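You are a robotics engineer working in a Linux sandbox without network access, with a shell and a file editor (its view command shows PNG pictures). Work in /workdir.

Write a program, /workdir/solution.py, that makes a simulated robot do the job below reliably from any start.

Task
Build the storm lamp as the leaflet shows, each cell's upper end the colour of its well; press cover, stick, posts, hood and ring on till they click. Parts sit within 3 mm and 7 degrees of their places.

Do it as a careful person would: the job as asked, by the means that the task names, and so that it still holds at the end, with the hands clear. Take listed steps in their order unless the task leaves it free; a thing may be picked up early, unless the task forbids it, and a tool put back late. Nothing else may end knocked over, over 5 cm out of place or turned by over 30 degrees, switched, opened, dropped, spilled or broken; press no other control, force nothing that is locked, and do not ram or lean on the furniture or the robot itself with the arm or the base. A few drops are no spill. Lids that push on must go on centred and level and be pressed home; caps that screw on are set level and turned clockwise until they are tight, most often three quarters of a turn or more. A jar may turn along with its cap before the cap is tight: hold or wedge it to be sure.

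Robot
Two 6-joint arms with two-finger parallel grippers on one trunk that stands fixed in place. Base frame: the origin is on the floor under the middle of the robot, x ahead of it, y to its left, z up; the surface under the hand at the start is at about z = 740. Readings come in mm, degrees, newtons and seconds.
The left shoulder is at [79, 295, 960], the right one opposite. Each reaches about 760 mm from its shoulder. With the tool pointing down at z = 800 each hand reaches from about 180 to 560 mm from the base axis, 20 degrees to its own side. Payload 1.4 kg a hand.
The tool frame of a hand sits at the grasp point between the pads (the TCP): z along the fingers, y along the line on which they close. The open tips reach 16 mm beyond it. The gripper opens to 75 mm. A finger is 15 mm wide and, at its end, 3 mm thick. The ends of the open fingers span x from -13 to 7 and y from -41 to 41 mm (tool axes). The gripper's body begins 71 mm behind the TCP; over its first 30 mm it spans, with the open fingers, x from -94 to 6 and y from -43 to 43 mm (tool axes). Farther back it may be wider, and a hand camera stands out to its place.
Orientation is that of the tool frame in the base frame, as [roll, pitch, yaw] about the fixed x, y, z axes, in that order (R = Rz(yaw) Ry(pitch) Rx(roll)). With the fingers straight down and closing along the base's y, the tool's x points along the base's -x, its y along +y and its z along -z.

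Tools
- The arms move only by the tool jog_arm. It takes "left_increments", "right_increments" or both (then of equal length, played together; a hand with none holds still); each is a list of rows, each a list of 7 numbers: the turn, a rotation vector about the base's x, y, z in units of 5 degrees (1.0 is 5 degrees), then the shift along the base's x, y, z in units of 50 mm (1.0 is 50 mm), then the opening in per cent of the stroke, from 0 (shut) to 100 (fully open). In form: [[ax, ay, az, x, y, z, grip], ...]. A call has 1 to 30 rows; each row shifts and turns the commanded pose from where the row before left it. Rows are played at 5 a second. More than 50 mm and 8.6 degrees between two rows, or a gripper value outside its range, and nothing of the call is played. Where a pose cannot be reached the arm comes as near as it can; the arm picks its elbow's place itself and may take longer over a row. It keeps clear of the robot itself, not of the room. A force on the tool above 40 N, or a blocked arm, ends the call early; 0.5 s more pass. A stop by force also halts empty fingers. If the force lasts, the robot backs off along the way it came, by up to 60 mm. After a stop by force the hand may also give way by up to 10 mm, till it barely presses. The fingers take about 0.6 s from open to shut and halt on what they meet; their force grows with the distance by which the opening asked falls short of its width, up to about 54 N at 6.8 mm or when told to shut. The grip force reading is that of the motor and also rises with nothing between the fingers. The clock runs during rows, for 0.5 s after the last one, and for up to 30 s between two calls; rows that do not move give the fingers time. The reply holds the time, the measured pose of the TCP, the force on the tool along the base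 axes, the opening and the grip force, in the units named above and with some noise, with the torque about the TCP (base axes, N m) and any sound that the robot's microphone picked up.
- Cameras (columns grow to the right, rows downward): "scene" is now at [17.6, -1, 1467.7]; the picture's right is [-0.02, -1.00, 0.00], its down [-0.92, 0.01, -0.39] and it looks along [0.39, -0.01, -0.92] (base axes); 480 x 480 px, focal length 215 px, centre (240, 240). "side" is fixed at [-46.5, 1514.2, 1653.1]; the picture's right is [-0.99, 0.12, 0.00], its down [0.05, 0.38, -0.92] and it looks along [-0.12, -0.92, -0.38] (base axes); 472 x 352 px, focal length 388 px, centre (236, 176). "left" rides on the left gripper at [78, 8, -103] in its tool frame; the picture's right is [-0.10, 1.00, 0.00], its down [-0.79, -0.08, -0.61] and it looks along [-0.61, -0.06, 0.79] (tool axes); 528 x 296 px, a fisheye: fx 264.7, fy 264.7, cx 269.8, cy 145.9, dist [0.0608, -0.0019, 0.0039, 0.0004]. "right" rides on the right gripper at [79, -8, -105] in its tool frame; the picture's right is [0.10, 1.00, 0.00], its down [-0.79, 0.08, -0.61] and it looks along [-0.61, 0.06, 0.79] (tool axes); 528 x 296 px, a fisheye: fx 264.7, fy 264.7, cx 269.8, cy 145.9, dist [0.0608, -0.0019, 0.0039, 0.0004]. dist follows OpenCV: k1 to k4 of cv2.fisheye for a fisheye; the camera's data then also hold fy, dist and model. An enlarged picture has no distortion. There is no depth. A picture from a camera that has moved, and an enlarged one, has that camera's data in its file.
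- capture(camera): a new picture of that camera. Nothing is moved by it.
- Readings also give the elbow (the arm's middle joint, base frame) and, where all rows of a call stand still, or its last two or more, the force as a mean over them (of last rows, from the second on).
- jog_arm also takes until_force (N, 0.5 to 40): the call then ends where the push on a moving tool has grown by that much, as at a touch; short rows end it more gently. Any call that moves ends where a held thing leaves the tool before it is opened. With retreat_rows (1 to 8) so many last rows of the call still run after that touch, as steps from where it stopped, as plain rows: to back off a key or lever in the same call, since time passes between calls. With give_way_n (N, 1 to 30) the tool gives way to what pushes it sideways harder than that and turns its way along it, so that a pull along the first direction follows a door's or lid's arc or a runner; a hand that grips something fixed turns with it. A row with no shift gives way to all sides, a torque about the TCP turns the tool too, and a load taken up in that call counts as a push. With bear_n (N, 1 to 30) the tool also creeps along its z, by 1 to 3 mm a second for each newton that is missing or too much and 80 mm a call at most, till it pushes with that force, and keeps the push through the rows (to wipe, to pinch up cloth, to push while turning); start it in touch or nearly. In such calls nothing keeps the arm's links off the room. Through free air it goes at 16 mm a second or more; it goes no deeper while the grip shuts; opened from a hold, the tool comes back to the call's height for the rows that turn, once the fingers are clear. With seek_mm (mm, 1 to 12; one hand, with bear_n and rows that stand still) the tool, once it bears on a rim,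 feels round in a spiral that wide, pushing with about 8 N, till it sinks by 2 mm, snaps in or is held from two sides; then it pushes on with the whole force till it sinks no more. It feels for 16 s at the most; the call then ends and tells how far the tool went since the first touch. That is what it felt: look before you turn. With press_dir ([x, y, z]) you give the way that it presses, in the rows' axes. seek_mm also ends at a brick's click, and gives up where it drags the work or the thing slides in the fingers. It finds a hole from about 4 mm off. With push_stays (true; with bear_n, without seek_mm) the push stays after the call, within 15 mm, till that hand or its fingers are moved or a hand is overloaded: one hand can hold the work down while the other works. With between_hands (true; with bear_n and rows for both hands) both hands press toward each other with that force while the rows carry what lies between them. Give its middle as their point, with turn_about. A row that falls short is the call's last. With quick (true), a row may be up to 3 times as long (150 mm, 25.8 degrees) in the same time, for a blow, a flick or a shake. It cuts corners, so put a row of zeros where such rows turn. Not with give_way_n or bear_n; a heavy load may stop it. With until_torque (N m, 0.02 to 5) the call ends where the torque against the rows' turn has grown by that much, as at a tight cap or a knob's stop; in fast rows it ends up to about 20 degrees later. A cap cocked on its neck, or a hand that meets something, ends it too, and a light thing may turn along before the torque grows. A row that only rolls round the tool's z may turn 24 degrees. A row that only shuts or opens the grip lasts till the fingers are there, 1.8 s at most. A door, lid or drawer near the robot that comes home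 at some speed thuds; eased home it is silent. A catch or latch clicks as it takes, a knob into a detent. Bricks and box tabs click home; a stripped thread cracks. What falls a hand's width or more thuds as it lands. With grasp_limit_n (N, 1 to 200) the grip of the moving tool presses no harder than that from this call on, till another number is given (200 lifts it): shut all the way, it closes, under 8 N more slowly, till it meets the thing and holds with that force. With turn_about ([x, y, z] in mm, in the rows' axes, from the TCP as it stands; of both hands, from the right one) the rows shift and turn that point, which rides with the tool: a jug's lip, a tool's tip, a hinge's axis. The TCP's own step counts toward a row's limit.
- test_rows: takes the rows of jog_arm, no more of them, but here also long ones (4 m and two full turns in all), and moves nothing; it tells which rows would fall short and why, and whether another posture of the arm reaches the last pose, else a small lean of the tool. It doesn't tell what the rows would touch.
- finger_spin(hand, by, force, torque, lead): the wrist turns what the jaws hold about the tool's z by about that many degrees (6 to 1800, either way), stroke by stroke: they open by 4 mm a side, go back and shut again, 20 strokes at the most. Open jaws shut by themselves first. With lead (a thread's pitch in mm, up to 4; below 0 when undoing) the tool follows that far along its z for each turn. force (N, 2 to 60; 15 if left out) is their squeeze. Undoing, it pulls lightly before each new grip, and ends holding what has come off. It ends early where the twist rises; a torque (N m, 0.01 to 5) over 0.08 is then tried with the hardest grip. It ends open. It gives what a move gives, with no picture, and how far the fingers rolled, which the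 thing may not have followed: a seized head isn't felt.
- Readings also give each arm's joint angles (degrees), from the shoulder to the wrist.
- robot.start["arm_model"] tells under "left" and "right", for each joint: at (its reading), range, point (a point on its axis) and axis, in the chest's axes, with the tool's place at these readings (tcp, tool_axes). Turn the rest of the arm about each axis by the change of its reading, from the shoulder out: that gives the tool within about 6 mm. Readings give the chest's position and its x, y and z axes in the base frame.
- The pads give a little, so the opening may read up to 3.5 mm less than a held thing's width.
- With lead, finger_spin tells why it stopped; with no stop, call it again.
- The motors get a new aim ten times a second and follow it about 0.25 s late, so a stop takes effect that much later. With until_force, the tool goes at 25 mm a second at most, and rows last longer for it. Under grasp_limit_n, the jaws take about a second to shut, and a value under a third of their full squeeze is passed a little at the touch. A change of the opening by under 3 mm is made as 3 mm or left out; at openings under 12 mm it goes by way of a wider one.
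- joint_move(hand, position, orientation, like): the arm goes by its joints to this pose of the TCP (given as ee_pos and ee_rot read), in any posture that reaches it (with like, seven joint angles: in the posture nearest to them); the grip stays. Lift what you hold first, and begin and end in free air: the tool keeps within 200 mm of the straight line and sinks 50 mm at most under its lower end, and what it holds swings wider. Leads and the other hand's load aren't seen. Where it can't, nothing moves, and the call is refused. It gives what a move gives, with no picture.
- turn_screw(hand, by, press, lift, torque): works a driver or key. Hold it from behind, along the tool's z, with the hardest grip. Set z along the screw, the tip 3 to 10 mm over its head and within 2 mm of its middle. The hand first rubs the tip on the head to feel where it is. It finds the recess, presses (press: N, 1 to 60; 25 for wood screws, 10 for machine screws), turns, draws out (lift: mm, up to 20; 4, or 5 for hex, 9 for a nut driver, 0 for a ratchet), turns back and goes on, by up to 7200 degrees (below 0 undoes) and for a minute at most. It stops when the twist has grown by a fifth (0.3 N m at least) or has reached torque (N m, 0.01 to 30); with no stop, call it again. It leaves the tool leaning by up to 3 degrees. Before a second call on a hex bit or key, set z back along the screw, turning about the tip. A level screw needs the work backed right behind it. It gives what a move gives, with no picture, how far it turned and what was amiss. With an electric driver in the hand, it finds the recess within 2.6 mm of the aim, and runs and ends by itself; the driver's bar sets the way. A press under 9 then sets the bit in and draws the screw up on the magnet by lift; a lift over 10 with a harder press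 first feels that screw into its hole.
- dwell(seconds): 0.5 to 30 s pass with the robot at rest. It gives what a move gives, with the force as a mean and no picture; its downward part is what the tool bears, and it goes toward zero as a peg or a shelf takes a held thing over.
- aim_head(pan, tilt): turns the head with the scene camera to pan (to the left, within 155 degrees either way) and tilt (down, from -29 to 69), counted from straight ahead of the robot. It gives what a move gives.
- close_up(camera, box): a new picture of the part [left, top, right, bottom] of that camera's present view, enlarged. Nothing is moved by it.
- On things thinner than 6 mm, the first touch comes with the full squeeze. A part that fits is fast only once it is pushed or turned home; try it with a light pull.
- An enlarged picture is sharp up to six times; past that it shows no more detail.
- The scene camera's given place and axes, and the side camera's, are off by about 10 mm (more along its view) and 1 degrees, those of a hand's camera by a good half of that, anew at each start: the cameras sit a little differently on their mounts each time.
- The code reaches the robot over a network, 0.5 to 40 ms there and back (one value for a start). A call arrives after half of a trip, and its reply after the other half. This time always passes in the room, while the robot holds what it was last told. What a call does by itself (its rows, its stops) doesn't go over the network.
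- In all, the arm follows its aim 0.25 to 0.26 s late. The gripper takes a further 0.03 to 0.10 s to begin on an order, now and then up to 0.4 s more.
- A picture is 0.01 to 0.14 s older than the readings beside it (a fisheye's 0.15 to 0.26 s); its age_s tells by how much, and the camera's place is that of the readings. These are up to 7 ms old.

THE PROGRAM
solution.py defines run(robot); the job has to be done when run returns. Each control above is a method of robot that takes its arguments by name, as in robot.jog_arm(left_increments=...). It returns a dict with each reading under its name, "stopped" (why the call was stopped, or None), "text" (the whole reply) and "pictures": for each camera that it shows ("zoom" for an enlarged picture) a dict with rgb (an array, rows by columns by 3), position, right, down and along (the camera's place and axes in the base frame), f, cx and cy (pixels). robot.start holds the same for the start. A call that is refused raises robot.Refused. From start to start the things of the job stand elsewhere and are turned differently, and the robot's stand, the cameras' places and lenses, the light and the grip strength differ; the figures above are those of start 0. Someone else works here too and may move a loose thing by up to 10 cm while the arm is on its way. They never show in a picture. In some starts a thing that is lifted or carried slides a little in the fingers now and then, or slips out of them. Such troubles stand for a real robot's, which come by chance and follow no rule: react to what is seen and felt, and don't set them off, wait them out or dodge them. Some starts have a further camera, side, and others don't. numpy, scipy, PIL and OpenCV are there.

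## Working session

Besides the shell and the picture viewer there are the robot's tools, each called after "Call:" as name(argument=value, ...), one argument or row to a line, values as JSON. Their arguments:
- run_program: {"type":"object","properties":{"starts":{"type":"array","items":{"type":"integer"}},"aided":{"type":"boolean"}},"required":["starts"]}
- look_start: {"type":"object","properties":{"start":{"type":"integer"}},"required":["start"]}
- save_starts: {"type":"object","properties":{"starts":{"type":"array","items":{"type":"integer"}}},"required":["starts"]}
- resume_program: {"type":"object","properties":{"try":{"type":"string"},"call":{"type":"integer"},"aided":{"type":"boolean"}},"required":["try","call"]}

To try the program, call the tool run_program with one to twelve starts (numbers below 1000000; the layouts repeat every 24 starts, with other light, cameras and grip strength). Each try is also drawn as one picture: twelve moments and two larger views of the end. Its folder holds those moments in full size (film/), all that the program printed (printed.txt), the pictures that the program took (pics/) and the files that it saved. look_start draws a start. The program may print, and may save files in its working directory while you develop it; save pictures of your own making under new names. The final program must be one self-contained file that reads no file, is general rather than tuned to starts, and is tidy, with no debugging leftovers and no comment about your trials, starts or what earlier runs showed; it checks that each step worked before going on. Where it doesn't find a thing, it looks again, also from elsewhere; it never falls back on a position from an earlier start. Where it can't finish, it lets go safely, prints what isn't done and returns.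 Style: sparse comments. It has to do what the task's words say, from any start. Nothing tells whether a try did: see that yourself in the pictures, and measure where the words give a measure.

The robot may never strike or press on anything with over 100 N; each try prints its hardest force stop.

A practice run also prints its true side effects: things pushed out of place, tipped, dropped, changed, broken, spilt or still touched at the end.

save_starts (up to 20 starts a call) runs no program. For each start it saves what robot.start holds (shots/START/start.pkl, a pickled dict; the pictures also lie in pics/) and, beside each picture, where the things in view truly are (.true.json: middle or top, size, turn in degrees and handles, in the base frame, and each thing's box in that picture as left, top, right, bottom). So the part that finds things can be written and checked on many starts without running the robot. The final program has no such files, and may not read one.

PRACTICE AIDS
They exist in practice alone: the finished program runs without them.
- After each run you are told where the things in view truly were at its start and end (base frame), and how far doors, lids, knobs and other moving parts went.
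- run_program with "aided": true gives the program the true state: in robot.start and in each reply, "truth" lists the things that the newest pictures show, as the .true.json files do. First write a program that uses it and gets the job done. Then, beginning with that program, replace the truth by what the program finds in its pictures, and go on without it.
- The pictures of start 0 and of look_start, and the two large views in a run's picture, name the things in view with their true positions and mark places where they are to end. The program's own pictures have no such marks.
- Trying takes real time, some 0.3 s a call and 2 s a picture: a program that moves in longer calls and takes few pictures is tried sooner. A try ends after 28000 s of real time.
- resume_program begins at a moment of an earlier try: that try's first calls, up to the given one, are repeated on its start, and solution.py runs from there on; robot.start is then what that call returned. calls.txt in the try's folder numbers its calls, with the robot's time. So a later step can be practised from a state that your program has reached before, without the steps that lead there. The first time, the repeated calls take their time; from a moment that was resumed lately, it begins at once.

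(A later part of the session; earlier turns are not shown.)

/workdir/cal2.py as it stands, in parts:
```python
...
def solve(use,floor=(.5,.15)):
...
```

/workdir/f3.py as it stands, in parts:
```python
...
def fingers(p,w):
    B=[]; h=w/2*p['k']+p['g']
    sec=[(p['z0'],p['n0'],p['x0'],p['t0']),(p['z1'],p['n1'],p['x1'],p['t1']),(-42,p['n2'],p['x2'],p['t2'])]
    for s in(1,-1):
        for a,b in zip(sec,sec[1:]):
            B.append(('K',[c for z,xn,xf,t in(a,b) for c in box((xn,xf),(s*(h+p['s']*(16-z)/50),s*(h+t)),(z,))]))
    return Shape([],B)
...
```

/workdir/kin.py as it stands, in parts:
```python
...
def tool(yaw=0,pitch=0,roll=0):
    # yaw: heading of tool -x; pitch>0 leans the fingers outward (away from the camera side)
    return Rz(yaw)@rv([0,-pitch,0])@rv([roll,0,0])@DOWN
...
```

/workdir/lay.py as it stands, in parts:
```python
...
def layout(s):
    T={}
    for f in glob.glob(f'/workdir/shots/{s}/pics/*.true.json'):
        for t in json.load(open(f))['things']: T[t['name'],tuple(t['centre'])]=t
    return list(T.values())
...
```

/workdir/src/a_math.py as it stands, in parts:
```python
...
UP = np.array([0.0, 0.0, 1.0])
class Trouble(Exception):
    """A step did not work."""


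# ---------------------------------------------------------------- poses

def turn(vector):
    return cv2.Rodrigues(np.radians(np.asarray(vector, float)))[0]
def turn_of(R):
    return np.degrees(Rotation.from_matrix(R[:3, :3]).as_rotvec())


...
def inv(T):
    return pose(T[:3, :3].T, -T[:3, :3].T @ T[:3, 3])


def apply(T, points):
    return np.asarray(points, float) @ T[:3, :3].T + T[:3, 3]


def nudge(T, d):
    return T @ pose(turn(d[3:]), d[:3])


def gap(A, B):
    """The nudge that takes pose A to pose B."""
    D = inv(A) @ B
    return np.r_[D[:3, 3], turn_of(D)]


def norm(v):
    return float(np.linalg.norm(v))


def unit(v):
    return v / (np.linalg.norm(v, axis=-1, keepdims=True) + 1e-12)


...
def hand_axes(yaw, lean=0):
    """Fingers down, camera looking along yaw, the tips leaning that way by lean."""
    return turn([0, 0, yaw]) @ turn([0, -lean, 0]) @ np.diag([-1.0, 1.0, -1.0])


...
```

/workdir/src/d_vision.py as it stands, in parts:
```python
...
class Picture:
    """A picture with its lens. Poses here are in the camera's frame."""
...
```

View /workdir/pics/a.png

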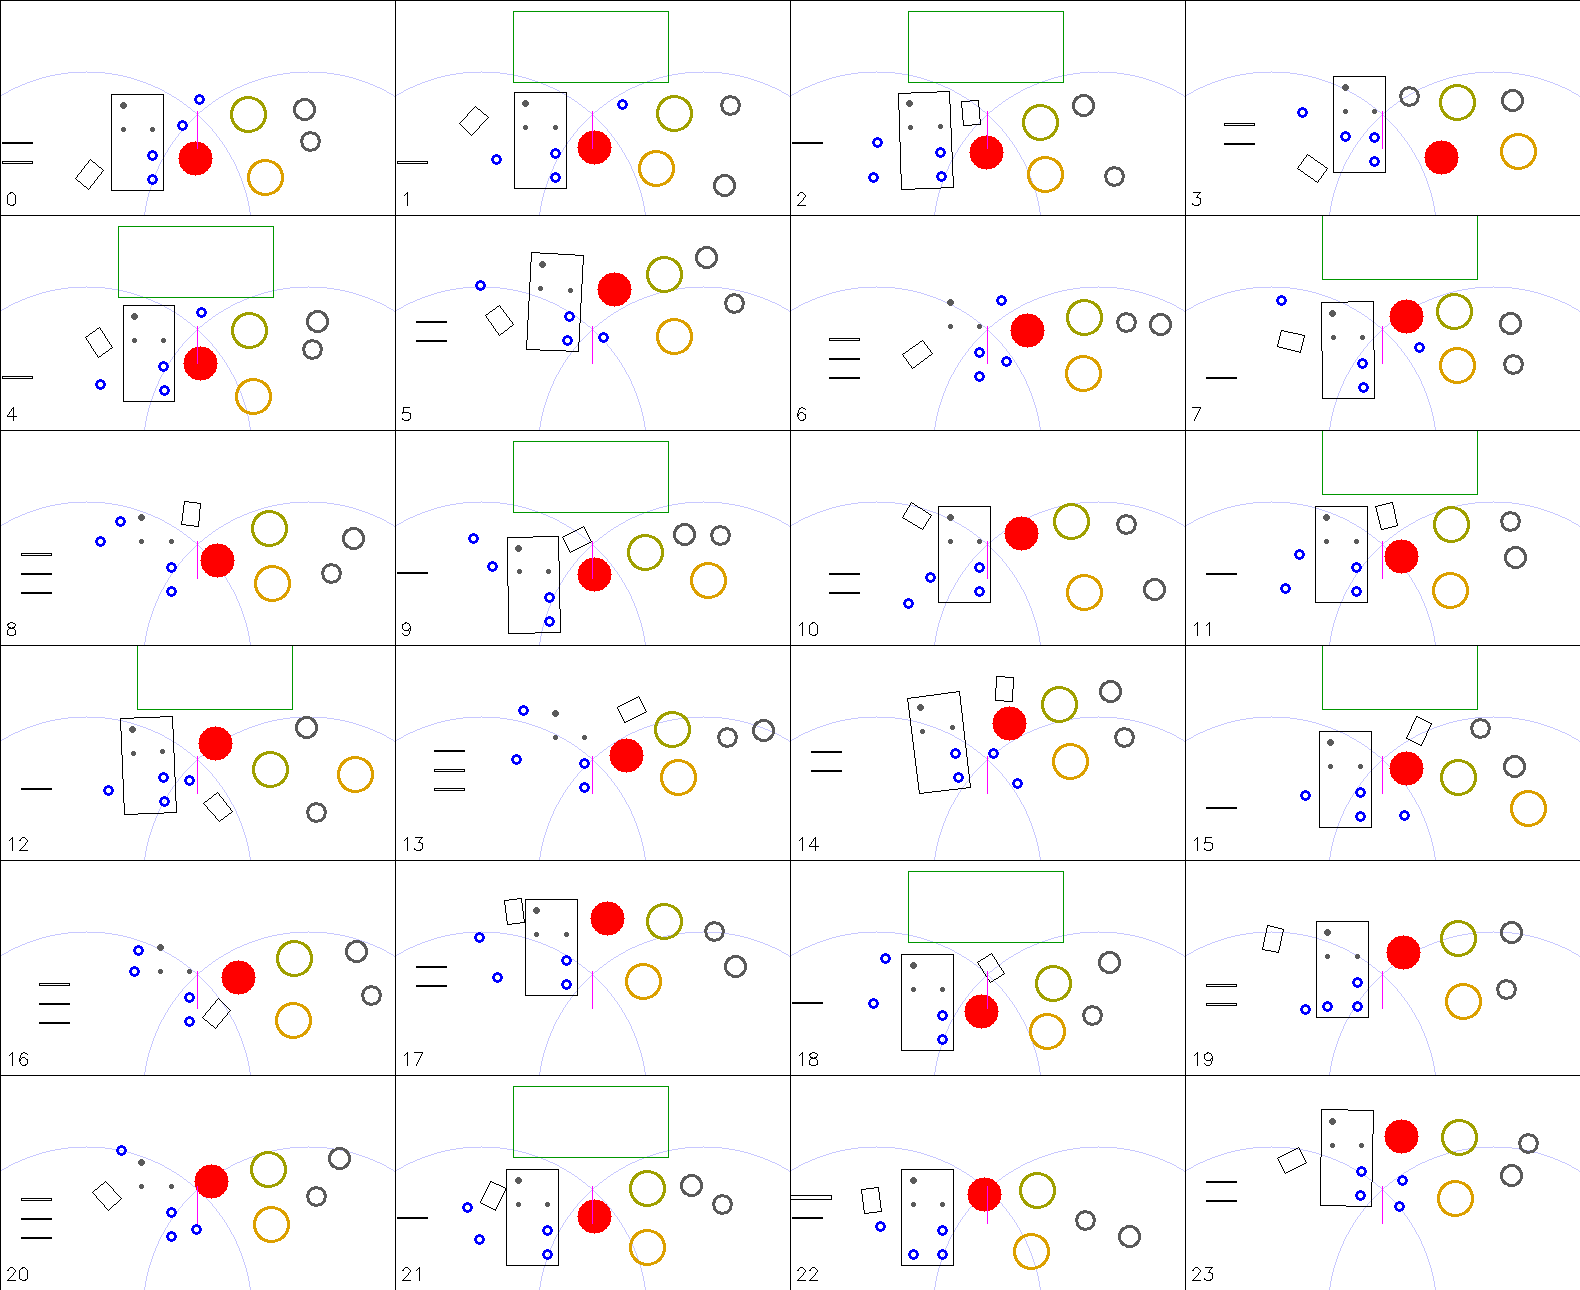

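```bash
cd /workdir; python3 - <<'E'
from lay import *
print({t['foot_top_z'][0] for s in range(24) for t in layout(s) if t['name']=='lamp base'})
print({tuple(np.round(pickle.load(open(f'shots/{s}/start.pkl','rb'))['chest position'])) for s in range(24)})
print([t for t in layout(1) if 'leaf' in t['name'] or 'divid' in t['name']])
print({t['name'] for s in range(24) for t in layout(s)})
E
cat > src/e_world.py <<'E'


# ---------------------------------------------------------------- what is where

def adjoint(T):
    R = T[:3, :3]
    return np.block([[R, np.cross(np.eye(3), T[:3, 3]) @ R * np.pi / 180], [np.zeros((3, 3)), R]])


def variance(sigma):
    return np.diag(np.square(np.asarray(sigma, float)))


class Body:
    """A frame whose pose in its parent (None: the room) is known only roughly."""

    def __init__(self, world, kind, parent, T, sigma):
        self.world, self.kind, self.parent, self.T = world, kind, parent, T
        self.shape, self.rates = SHAPES.get(kind), np.eye(6)
        self.cols = world.add(self, sigma)

    def correct(self, d):
        self.T = nudge(self.T, d)

    def place(self, frame=None):
        T = self.T if self.parent is None else self.parent.place() @ self.T
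        return T if frame is None else inv(frame.place()) @ T

    def jacobian(self, frame=None):
        J = np.zeros((6, len(self.world.P))) if self.parent is None else adjoint(inv(self.T)) @ self.parent.jacobian()
        J[:, self.cols] += self.rates
        return J if frame is None else J - adjoint(frame.place(self)) @ frame.jacobian()

    def doubt(self, frame=None):
        J = self.jacobian(frame)
        return J @ self.world.P @ J.T

    def loosen(self, sigma, about=np.eye(4)):
        A = adjoint(about)
        self.world.P[self.cols, self.cols] += A @ variance(sigma) @ A.T

    def put(self, parent, T, sigma, about=np.eye(4)):
        self.parent, self.T = parent, T
        self.world.P[self.cols] = self.world.P[:, self.cols] = 0
        self.loosen(sigma, about)

    def attach(self, parent):
        J, P = self.jacobian(parent), self.world.P
        self.T, self.parent = self.place(parent), parent
        P[self.cols] = J @ P
        P[:, self.cols] = P @ J.T

    def surprise(self, frame, T, info):
        d = gap(self.place(frame), T)
        return d @ np.linalg.solve(np.eye(6) + info @ self.doubt(frame), info @ d)

    def observe(self, frame, T, info):
        J, P = self.jacobian(frame), self.world.P
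        gain = P @ J.T @ np.linalg.solve(np.eye(6) + info @ J @ P @ J.T, info)
        d = gain @ gap(self.place(frame), T)
        P -= gain @ J @ P
        P[:] = (P + P.T) / 2
        for body in self.world.bodies:
            body.correct(d[body.cols])


class World:
    """One Kalman filter over the parts' poses and the errors of arms and cameras."""

    def __init__(self):
        self.bodies, self.P = [], np.zeros((0, 0))

    def add(self, body, sigma):
        n = len(self.P)
        self.P = np.pad(self.P, (0, len(sigma)))
        self.P[n:, n:] = variance(sigma)
        self.bodies.append(body)
        return slice(n, len(self.P))
E
cat > src/f_arm.py <<'E'


# ---------------------------------------------------------------- arms

JOINTS = [0, 1, 3, 4, 5, 6]
SQUARE = np.array([0.0, 0, 90, 90, 90, 0])
AXES = np.eye(3)[[2, 1, 1, 1, 0, 2]]
STIFFNESS = np.radians([80, 80, 80, 10, 10, 10])
FLEX = np.array([0, 0.05, -0.02, 0.43, 1.2, 0])
PLAY = np.array([0.17, 0.08, 0.03, 0.05, 0.09, 0.08])
SCATTER = np.array([0.12, 0.16, 0.17, 0.14, 0.12, 0.13])
DRIFT = 0.13
STROKE, TIP = 75.0, 14.0


def links(axes, points, angles):
    """How each link of a chain has moved when its joints have turned by these angles."""
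    K = np.cross(np.eye(3), axes[:, None])
    a = np.radians(angles)[..., None, None]
    M = np.zeros(a.shape[:-2] + (4, 4))
    M[..., :3, :3] = np.eye(3) + np.sin(a) * K + (1 - np.cos(a)) * (K @ K)
    M[..., :3, 3] = points - (M[..., :3, :3] @ points[..., None])[..., 0]
    M[..., 3, 3] = 1
    for j in range(1, 6):
        M[..., j, :, :] = M[..., j - 1, :, :] @ M[..., j, :, :]
    return M


class Chain:
    """Kinematics from the shoulder; angles count from the posture with all axes square."""

    def __init__(self, start, side):
        model = start["arm_model"][side]
        axes, points = unit(np.array(model["axis"])[JOINTS]), np.array(model["point"])[JOINTS]
        M = links(axes, points, SQUARE - np.array(model["at"])[JOINTS])
        self.signs = np.sign(np.einsum("jab,jb,ja->j", M[:, :3, :3], axes, AXES))
        self.low, self.high = np.sort((np.array(model["range"])[JOINTS].T - SQUARE) * self.signs, axis=0)
        self.shoulder = pose(p=points[0] + start["chest position"])
        self.points = np.array([apply(T, p) for T, p in zip(M, points)]) - points[0]
        self.points[4] = self.points[5] = self.points[5, 0], 0, self.points[4, 2]
        self.tool = pose(hand_axes(0), apply(M[5], model["tcp"]) - points[0])

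    def pose(self, q):
        return links(AXES, self.points, q)[..., 5, :, :] @ self.tool

    def axes(self, q):
        M = links(AXES, self.points, q)
        return ((M[..., :3, :3] @ AXES[..., None])[..., 0],
                (M[..., :3, :3] @ self.points[..., None])[..., 0] + M[..., :3, 3], M[..., 5, :, :] @ self.tool)

    def rates(self, q, point=(0, 0, 0)):
        """Shift of a point of the tool, and the tool's turn, for a degree of each joint."""
        axes, points, T = self.axes(q)
        return np.vstack([np.radians(np.cross(axes, apply(T, point) - points)).T, axes.T])

    def weight(self, q):
        """The torque of the arm's own weight on each joint."""
        axes, P, T = self.axes(q)
        P = np.moveaxis(P, -2, 0)
        loads = ((1, 12, (P[1] + P[2]) / 2), (2, 10, (P[2] + P[3]) / 2), (3, 7, P[4]),
                 (5, 8, (T @ [-30, 0, -100, 1])[..., :3]))
        return sum((np.arange(6) <= last) * (np.cross(np.moveaxis(centre - P, 0, -2), -force * UP) * axes).sum(-1)
                   for last, force, centre in loads) / 1000

    def angles(self, T):
        """Joint angles for tool poses; not a number where a pose is too far."""
        M = T @ inv(self.tool)
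        wrist = M[..., :3, :3] @ self.points[4] + M[..., :3, 3]
        heading = np.arctan2(wrist[..., 1], wrist[..., 0])
        c, s = np.cos(heading)[..., None], np.sin(heading)[..., None]
        row0, row1 = c * M[..., 0, :3] + s * M[..., 1, :3], c * M[..., 1, :3] - s * M[..., 0, :3]
        pitch = np.arctan2(row0[..., 2], M[..., 2, 2])
        flat = self.points[:, 0] + 1j * self.points[:, 2]
        upper, fore, last = np.diff(flat[1:5])
        aim = np.hypot(wrist[..., 0], wrist[..., 1]) + 1j * wrist[..., 2] - flat[1] - last * np.exp(-1j * pitch)
        with np.errstate(invalid="ignore"):
            bend = np.arccos((abs(aim) ** 2 - abs(upper) ** 2 - abs(fore) ** 2) / (2 * abs(upper) * abs(fore)))
            elbow = np.angle(fore / upper) + bend
            lift = np.angle((upper + fore * np.exp(-1j * elbow)) / aim)
        return np.degrees(np.stack([heading, lift, elbow, pitch - lift - elbow,
                                    -np.arcsin(np.clip(row1[..., 2], -1, 1)),
                                    np.arctan2(row1[..., 0], row1[..., 1])], -1))

    def slack(self, q):
        """Degrees to the nearest joint limit, or to the stretched elbow."""
        low = np.maximum(self.low, [-110, -90, -52, -90, -75, -180])
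        return np.nan_to_num(np.minimum(q - low, self.high - q), nan=-99).min(-1)


class Arm(Body):
    """The true tool frame of one arm, and the driving of it against its friction."""

    def __init__(self, world, robot, side):
        self.robot, self.side, self.chain = robot, side, Chain(robot.start, side)
        stand = Body(world, "stand", None, nudge(self.chain.shoulder, [4, 0, -1, 0, -0.8, 0]), (7, 4, 3, 0.3, 0.3, 0.5))
        super().__init__(world, "hand", stand, np.eye(4), (1, 0.4, 0.4, 1.8, 2, 2) + (DRIFT,) * 6)
        self.error = np.array([0, 0, 0.5] + [0.0] * 9)
        self.q, self.play, self.learnt = None, np.zeros(6), np.zeros((2, 6))
        self.read(robot.start)
        self.command, self.opening, self.load = self.read_pose, STROKE, None
        self.mount = inv(self.read_pose) @ Picture(robot.start["pictures"][side]).read
        self.camera = Body(world, "camera", self, self.mount, (3.5, 3.5, 7, 0.6, 0.6, 0.6))

    def correct(self, d):
        self.error += d
        q = self.q + self.bias(self.q) + self.play
        self.T, J = self.chain.pose(q), self.chain.rates(q)
        self.rates = np.tile(np.vstack([self.T[:3, :3].T @ J[:3], self.T[:3, :3].T @ J[3:]]), 2)

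    def bias(self, q):
        return self.error[:6] + self.error[6:] + FLEX * self.chain.weight(q)

    def read(self, reply, path=()):
        side, chain = self.side, self.chain
        self.read_pose = pose(Rotation.from_euler("xyz", reply[side + "_ee_rot"], degrees=True).as_matrix(),
                              reply[side + "_ee_pos"])
        self.width = reply[side + "_width"]
        self.force = np.array(reply.get(side + "_mean force", reply[side + "_contact_force"]))
        q = (np.array(reply[side + "_joint angles"])[JOINTS] - SQUARE) * chain.signs
        q += np.linalg.pinv(chain.rates(q)[:3]) @ (self.read_pose - chain.shoulder @ chain.pose(q))[:3, 3]
        steps = np.diff([q if self.q is None else self.q, *path, q], axis=0)
        for d in steps:
            self.play = np.clip(self.play - d, -PLAY, PLAY)
        moved, P = np.abs(steps).sum(0), self.world.P
        keep, cols = np.exp(-moved / 15), np.arange(6, 12) + self.cols.start
        P[cols] *= keep[:, None]
        P[:, cols] *= keep
        P[cols, cols] += DRIFT ** 2 * (1 - keep ** 2) + 0.04 ** 2 * np.minimum(1, moved / 0.3)
        self.error[6:] *= keep
        self.q = q
        self.correct(0)

    def posture(self, T):
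        """The joint readings at which the tool truly has these poses."""
        q = self.chain.angles(inv(self.parent.T) @ T)
        return q - self.bias(q) - self.play

    def pose_at(self, q):
        return self.parent.T @ self.chain.pose(q + self.bias(q) + self.play)

    def lag(self, q, way):
        """How far the command must lead joints that move this way (0: that are to rest)."""
        weight = self.chain.weight(q)
        friction = [0.38, 0.3, 0.3, 0.55, 0.64, 0.66] + np.abs(weight) * [0, 0.12, 0.125, 0.3, 0.2, 0.2]
        sag = [0, -0.07, -0.1, 0.12, 0, 0] + weight * [0, -0.01, -0.02, -0.23, -0.97, -0.3]
        return sag + self.learnt[0] + way * (friction + self.learnt[1])

    def rows(self, commands):
        """The rows that take the commanded pose through these joint commands."""
        rows, last = [], self.command
        for T in self.chain.shoulder @ self.chain.pose(np.array(commands)):
            shift, spin = T[:3, 3] - last[:3, 3], turn_of(T[:3, :3] @ last[:3, :3].T)
            n = int(max(norm(shift) / 48, norm(spin) / 8.3)) + 1
            rows += [[*map(float, spin / n / 5), *map(float, shift / n / 50), self.opening / STROKE * 100]] * n
            last = T
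        return rows, last

    def commands(self, path, push=None):
        steps = np.diff([self.q, *path], axis=0)
        ways = np.sign(steps) * (np.abs(steps).sum(0) > 0.06)
        commands = np.array(path) + self.lag(np.array(path), ways)
        if push:
            force, point = push
            torque = np.degrees(self.chain.rates(path[-1], point)[:3].T @ force) / 1000
            commands += np.linspace(0, 1, len(path) + 1)[1:, None] * torque / STIFFNESS
        return commands, ways[-1]

    def allowed(self, path):
        """Whether the robot's own check lets the arm take this path."""
        commands = self.commands(path)[0]
        rows = self.rows(commands[::-1][::len(path) // 24 + 1][::-1])[0]
        return "every row" in self.robot.test_rows(**{self.side + "_increments": rows[:30]})["text"]

    def jog(self, rows, path=(), **options):
        """Play rows; returns the reply's text, and whether all of them were played."""
        text = ""
        for i in range(0, len(rows), 30):
            reply = self.robot.jog_arm(**{self.side + "_increments": rows[i:i + 30]}, **options)
            text += reply["text"]
            whole = not reply["stopped"] and "out of reach" not in reply["text"]
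            if not whole:
                break
        self.read(reply, path if whole else ())
        if not whole:
            self.command = self.read_pose
        if self.load is not None and self.opening == 0 and self.width < self.load.width / 2 - 1:
            raise Dropped(self)
        return text, whole

    def drive(self, path, push=None, rest=2, learn=True):
        """Follow a path of joint readings, at its end with a force on a point of the tool."""
        commands, way = self.commands(path, push)
        rows, self.command = self.rows(commands)
        text, whole = self.jog(rows + [[0] * 6 + rows[-1][6:]] * rest, path)
        if not whole and not push:
            raise Trouble("the %s arm was stopped" % self.side)
        if learn and not push:
            short = np.clip(path[-1] - self.q, -0.8, 0.8) * np.abs(way)
            self.learnt = np.clip(self.learnt + [0.2 * short, 0.15 * short * way], -0.9, 0.9)
        return text

    def straight(self, T, pace=6):
        """The path of a straight move of the tool to T, at pace mm a row."""
        here = self.place()
        d = gap(here, T)
        n = int(max(norm(d[:3]) / pace, norm(d[3:]) / 4)) + 2
        path = self.posture(np.array([nudge(here, d * (k + 1) / n) for k in range(n)]))
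        if self.chain.slack(path).min() < min(1, self.chain.slack(self.q) - 0.5):
            raise Trouble("out of the %s arm's reach" % self.side)
        return path

    def move(self, T, pace=6, **options):
        return self.drive(self.straight(T, pace), **options)

    def trim(self, T, point, slack, tries=5):
        """Bring a point of the tool onto its place at T by the fewest joints; slack per axis in mm and degrees."""
        for attempt in range(tries + 1):
            here = self.place()
            miss = np.r_[apply(T, point) - apply(here, point), turn_of(T[:3, :3] @ here[:3, :3].T)] / slack
            if norm(miss) < 1 or attempt == tries:
                return attempt
            J, options = self.chain.rates(self.q, point) / np.array(slack)[:, None], []
            for use in itertools.product((0, 1), repeat=6):
                A = J * use
                d = np.linalg.solve(A.T @ A + 0.02 * np.eye(6), A.T @ miss)
                if any(use) and (np.abs(d) > 0.07).sum() == sum(use):
                    options.append((norm(miss - A @ d) ** 2 + ((A * SCATTER) ** 2).sum(), d))
            if not options:
                return attempt
            d = min(options, key=lambda option: option[0])[1]
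            d += (self.play + np.sign(d) * PLAY) * (d != 0)
            self.drive([self.q + d / 2, self.q + d])

    def grip(self, opening, force=200):
        self.opening = min(opening, STROKE)
        self.jog([[0] * 6 + [self.opening / STROKE * 100]] * (7 if opening == 0 else 4), grasp_limit_n=force)
E
python3 - <<'E'
s=open('/workdir/src/a_math.py').read()
s=s.replace('''    """A step did not work."""
''','''    """A step did not work."""


class Dropped(Trouble):
    """A part has left the fingers."""
''')
open('/workdir/src/a_math.py','w').write(s)
E
cat > t1.py <<'E'
from lib import *
class R: pass
for s in (0,3):
  r=R(); r.start=pickle.load(open(f'shots/{s}/start.pkl','rb')); w=World()
  for h in('left','right'):
    a=Arm(w,r,h); c=a.chain
    print(h,c.signs,c.low,c.high,c.points[1:5].ravel(),c.tool[:3,3],a.q,gap(a.read_pose,c.shoulder@c.pose(a.q)),c.weight(a.q))
    q=np.random.uniform(-40,40,(5,6)); print(np.abs(c.angles(c.pose(q))-q).max(), a.posture(a.place())-a.q)
    J=a.camera.jacobian(); T=a.camera.place(); d=np.random.randn(len(w.P))*.01
    for b in w.bodies: b.correct(d[b.cols])
    print(gap(T,a.camera.place())*100-J@d*100)
E
python3 t1.py
```

```text
{740.0}
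{(np.float64(-0.0), np.float64(-0.0), np.float64(960.0))}
[{'name': 'storm lamp leaflet', 'centre': [574.0, 2.0, 873.0], 'size': [420.0, 193.0, 265.0], 'yaw': -90.0, 'tilt': 0, 'foot_top_z': [740.0, 1005.0], 'box': [50, 142, 301, 328]}, {'name': 'cross divider', 'centre': [262.0, 485.0, 782.0], 'size': [81.0, 4.0, 72.0], 'yaw': -90.0, 'tilt': 0, 'foot_top_z': [746.0, 818.0], 'box': [451, 22, 510, 46]}]
{'guard post', 'carrying ring', 'clear globe', 'storm lamp leaflet', 'lamp base', 'lamp cell', 'reflector', 'short mould wall', 'lamp hood', 'lamp parts board', 'cross divider', 'light stick', 'cell cover'}
left [-1.  1.  1.  1.  1.  1.] [-173.  -88.  -88. -178.  -88. -118.] [148. 118.  85.  -2.  88. 118.] [ 20.01   0.01  40.9   20.02  -0.   304.91 264.98  -0.06 364.86 265.03   0.   290.92] [221.08   0.03 124.64] [-13.     9.13   1.9  -11.03   0.2   12.7 ] [ 0.    0.    0.    0.01  0.06 -0.1 ] [ 0.    6.23  4.93 -0.11  0.02  0.  ]
7.105427357601002e-14 [ 0.   -0.   -0.    0.01  0.   -0.  ]
[-0. -0.  0. -0.  0. -0.]
right [ 1.  1.  1.  1. -1. -1.] [-148.  -88.  -88. -178.  -88. -118.] [173. 118.  85.  -2.  88. 118.] [ 20.04   0.02  40.9   20.02   0.02 304.85 265.02   0.05 364.81 265.     0.   290.83] [221.04   0.06 124.53] [ 41.92  12.    -2.1   -9.9   -0.09 -41.1 ] [ 0.   -0.   -0.   -0.03 -0.06 -0.02] [ 0.    6.65  4.95 -0.08 -0.07 -0.  ]
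6.039613253960852e-14 [-0.   -0.   -0.    0.01 -0.    0.  ]
[ 0.    0.01 -0.    0.    0.    0.  ]
left [-1.  1.  1.  1.  1.  1.] [-173.  -88.  -88. -178.  -88. -118.] [148. 118.  85.  -2.  88. 118.] [ 19.94  -0.01  40.9   20.02  -0.01 304.95 264.99  -0.04 364.96 264.99   0.   290.96] [221.    -0.02 124.64] [-34.13  20.58  -6.24 -14.93  -0.57  33.1 ] [ 0.    0.   -0.   -0.   -0.08 -0.06] [ 0.    7.85  4.97 -0.08  0.07 -0.  ]
4.085620730620576e-14 [ 0.   -0.   -0.    0.01  0.    0.  ]
[ 0.01  0.   -0.   -0.   -0.    0.  ]
right [ 1.  1.  1.  1. -1. -1.] [-148.  -88.  -88. -178.  -88. -118.] [173. 118.  85.  -2.  88. 118.] [ 19.95   0.01  40.9   20.02  -0.02 304.94 264.99   0.03 364.86 265.06   0.   290.86] [220.98   0.02 124.55] [ 12.16   8.12   9.81 -17.92   0.74 -11.81] [ 0.   -0.   -0.   -0.02  0.07 -0.05] [ 0.    6.08  4.92 -0.11 -0.03  0.  ]
4.263256414560601e-14 [ 0.   -0.   -0.    0.01 -0.    0.  ]
[ 0.  0. -0.  0.  0. -0.]
```

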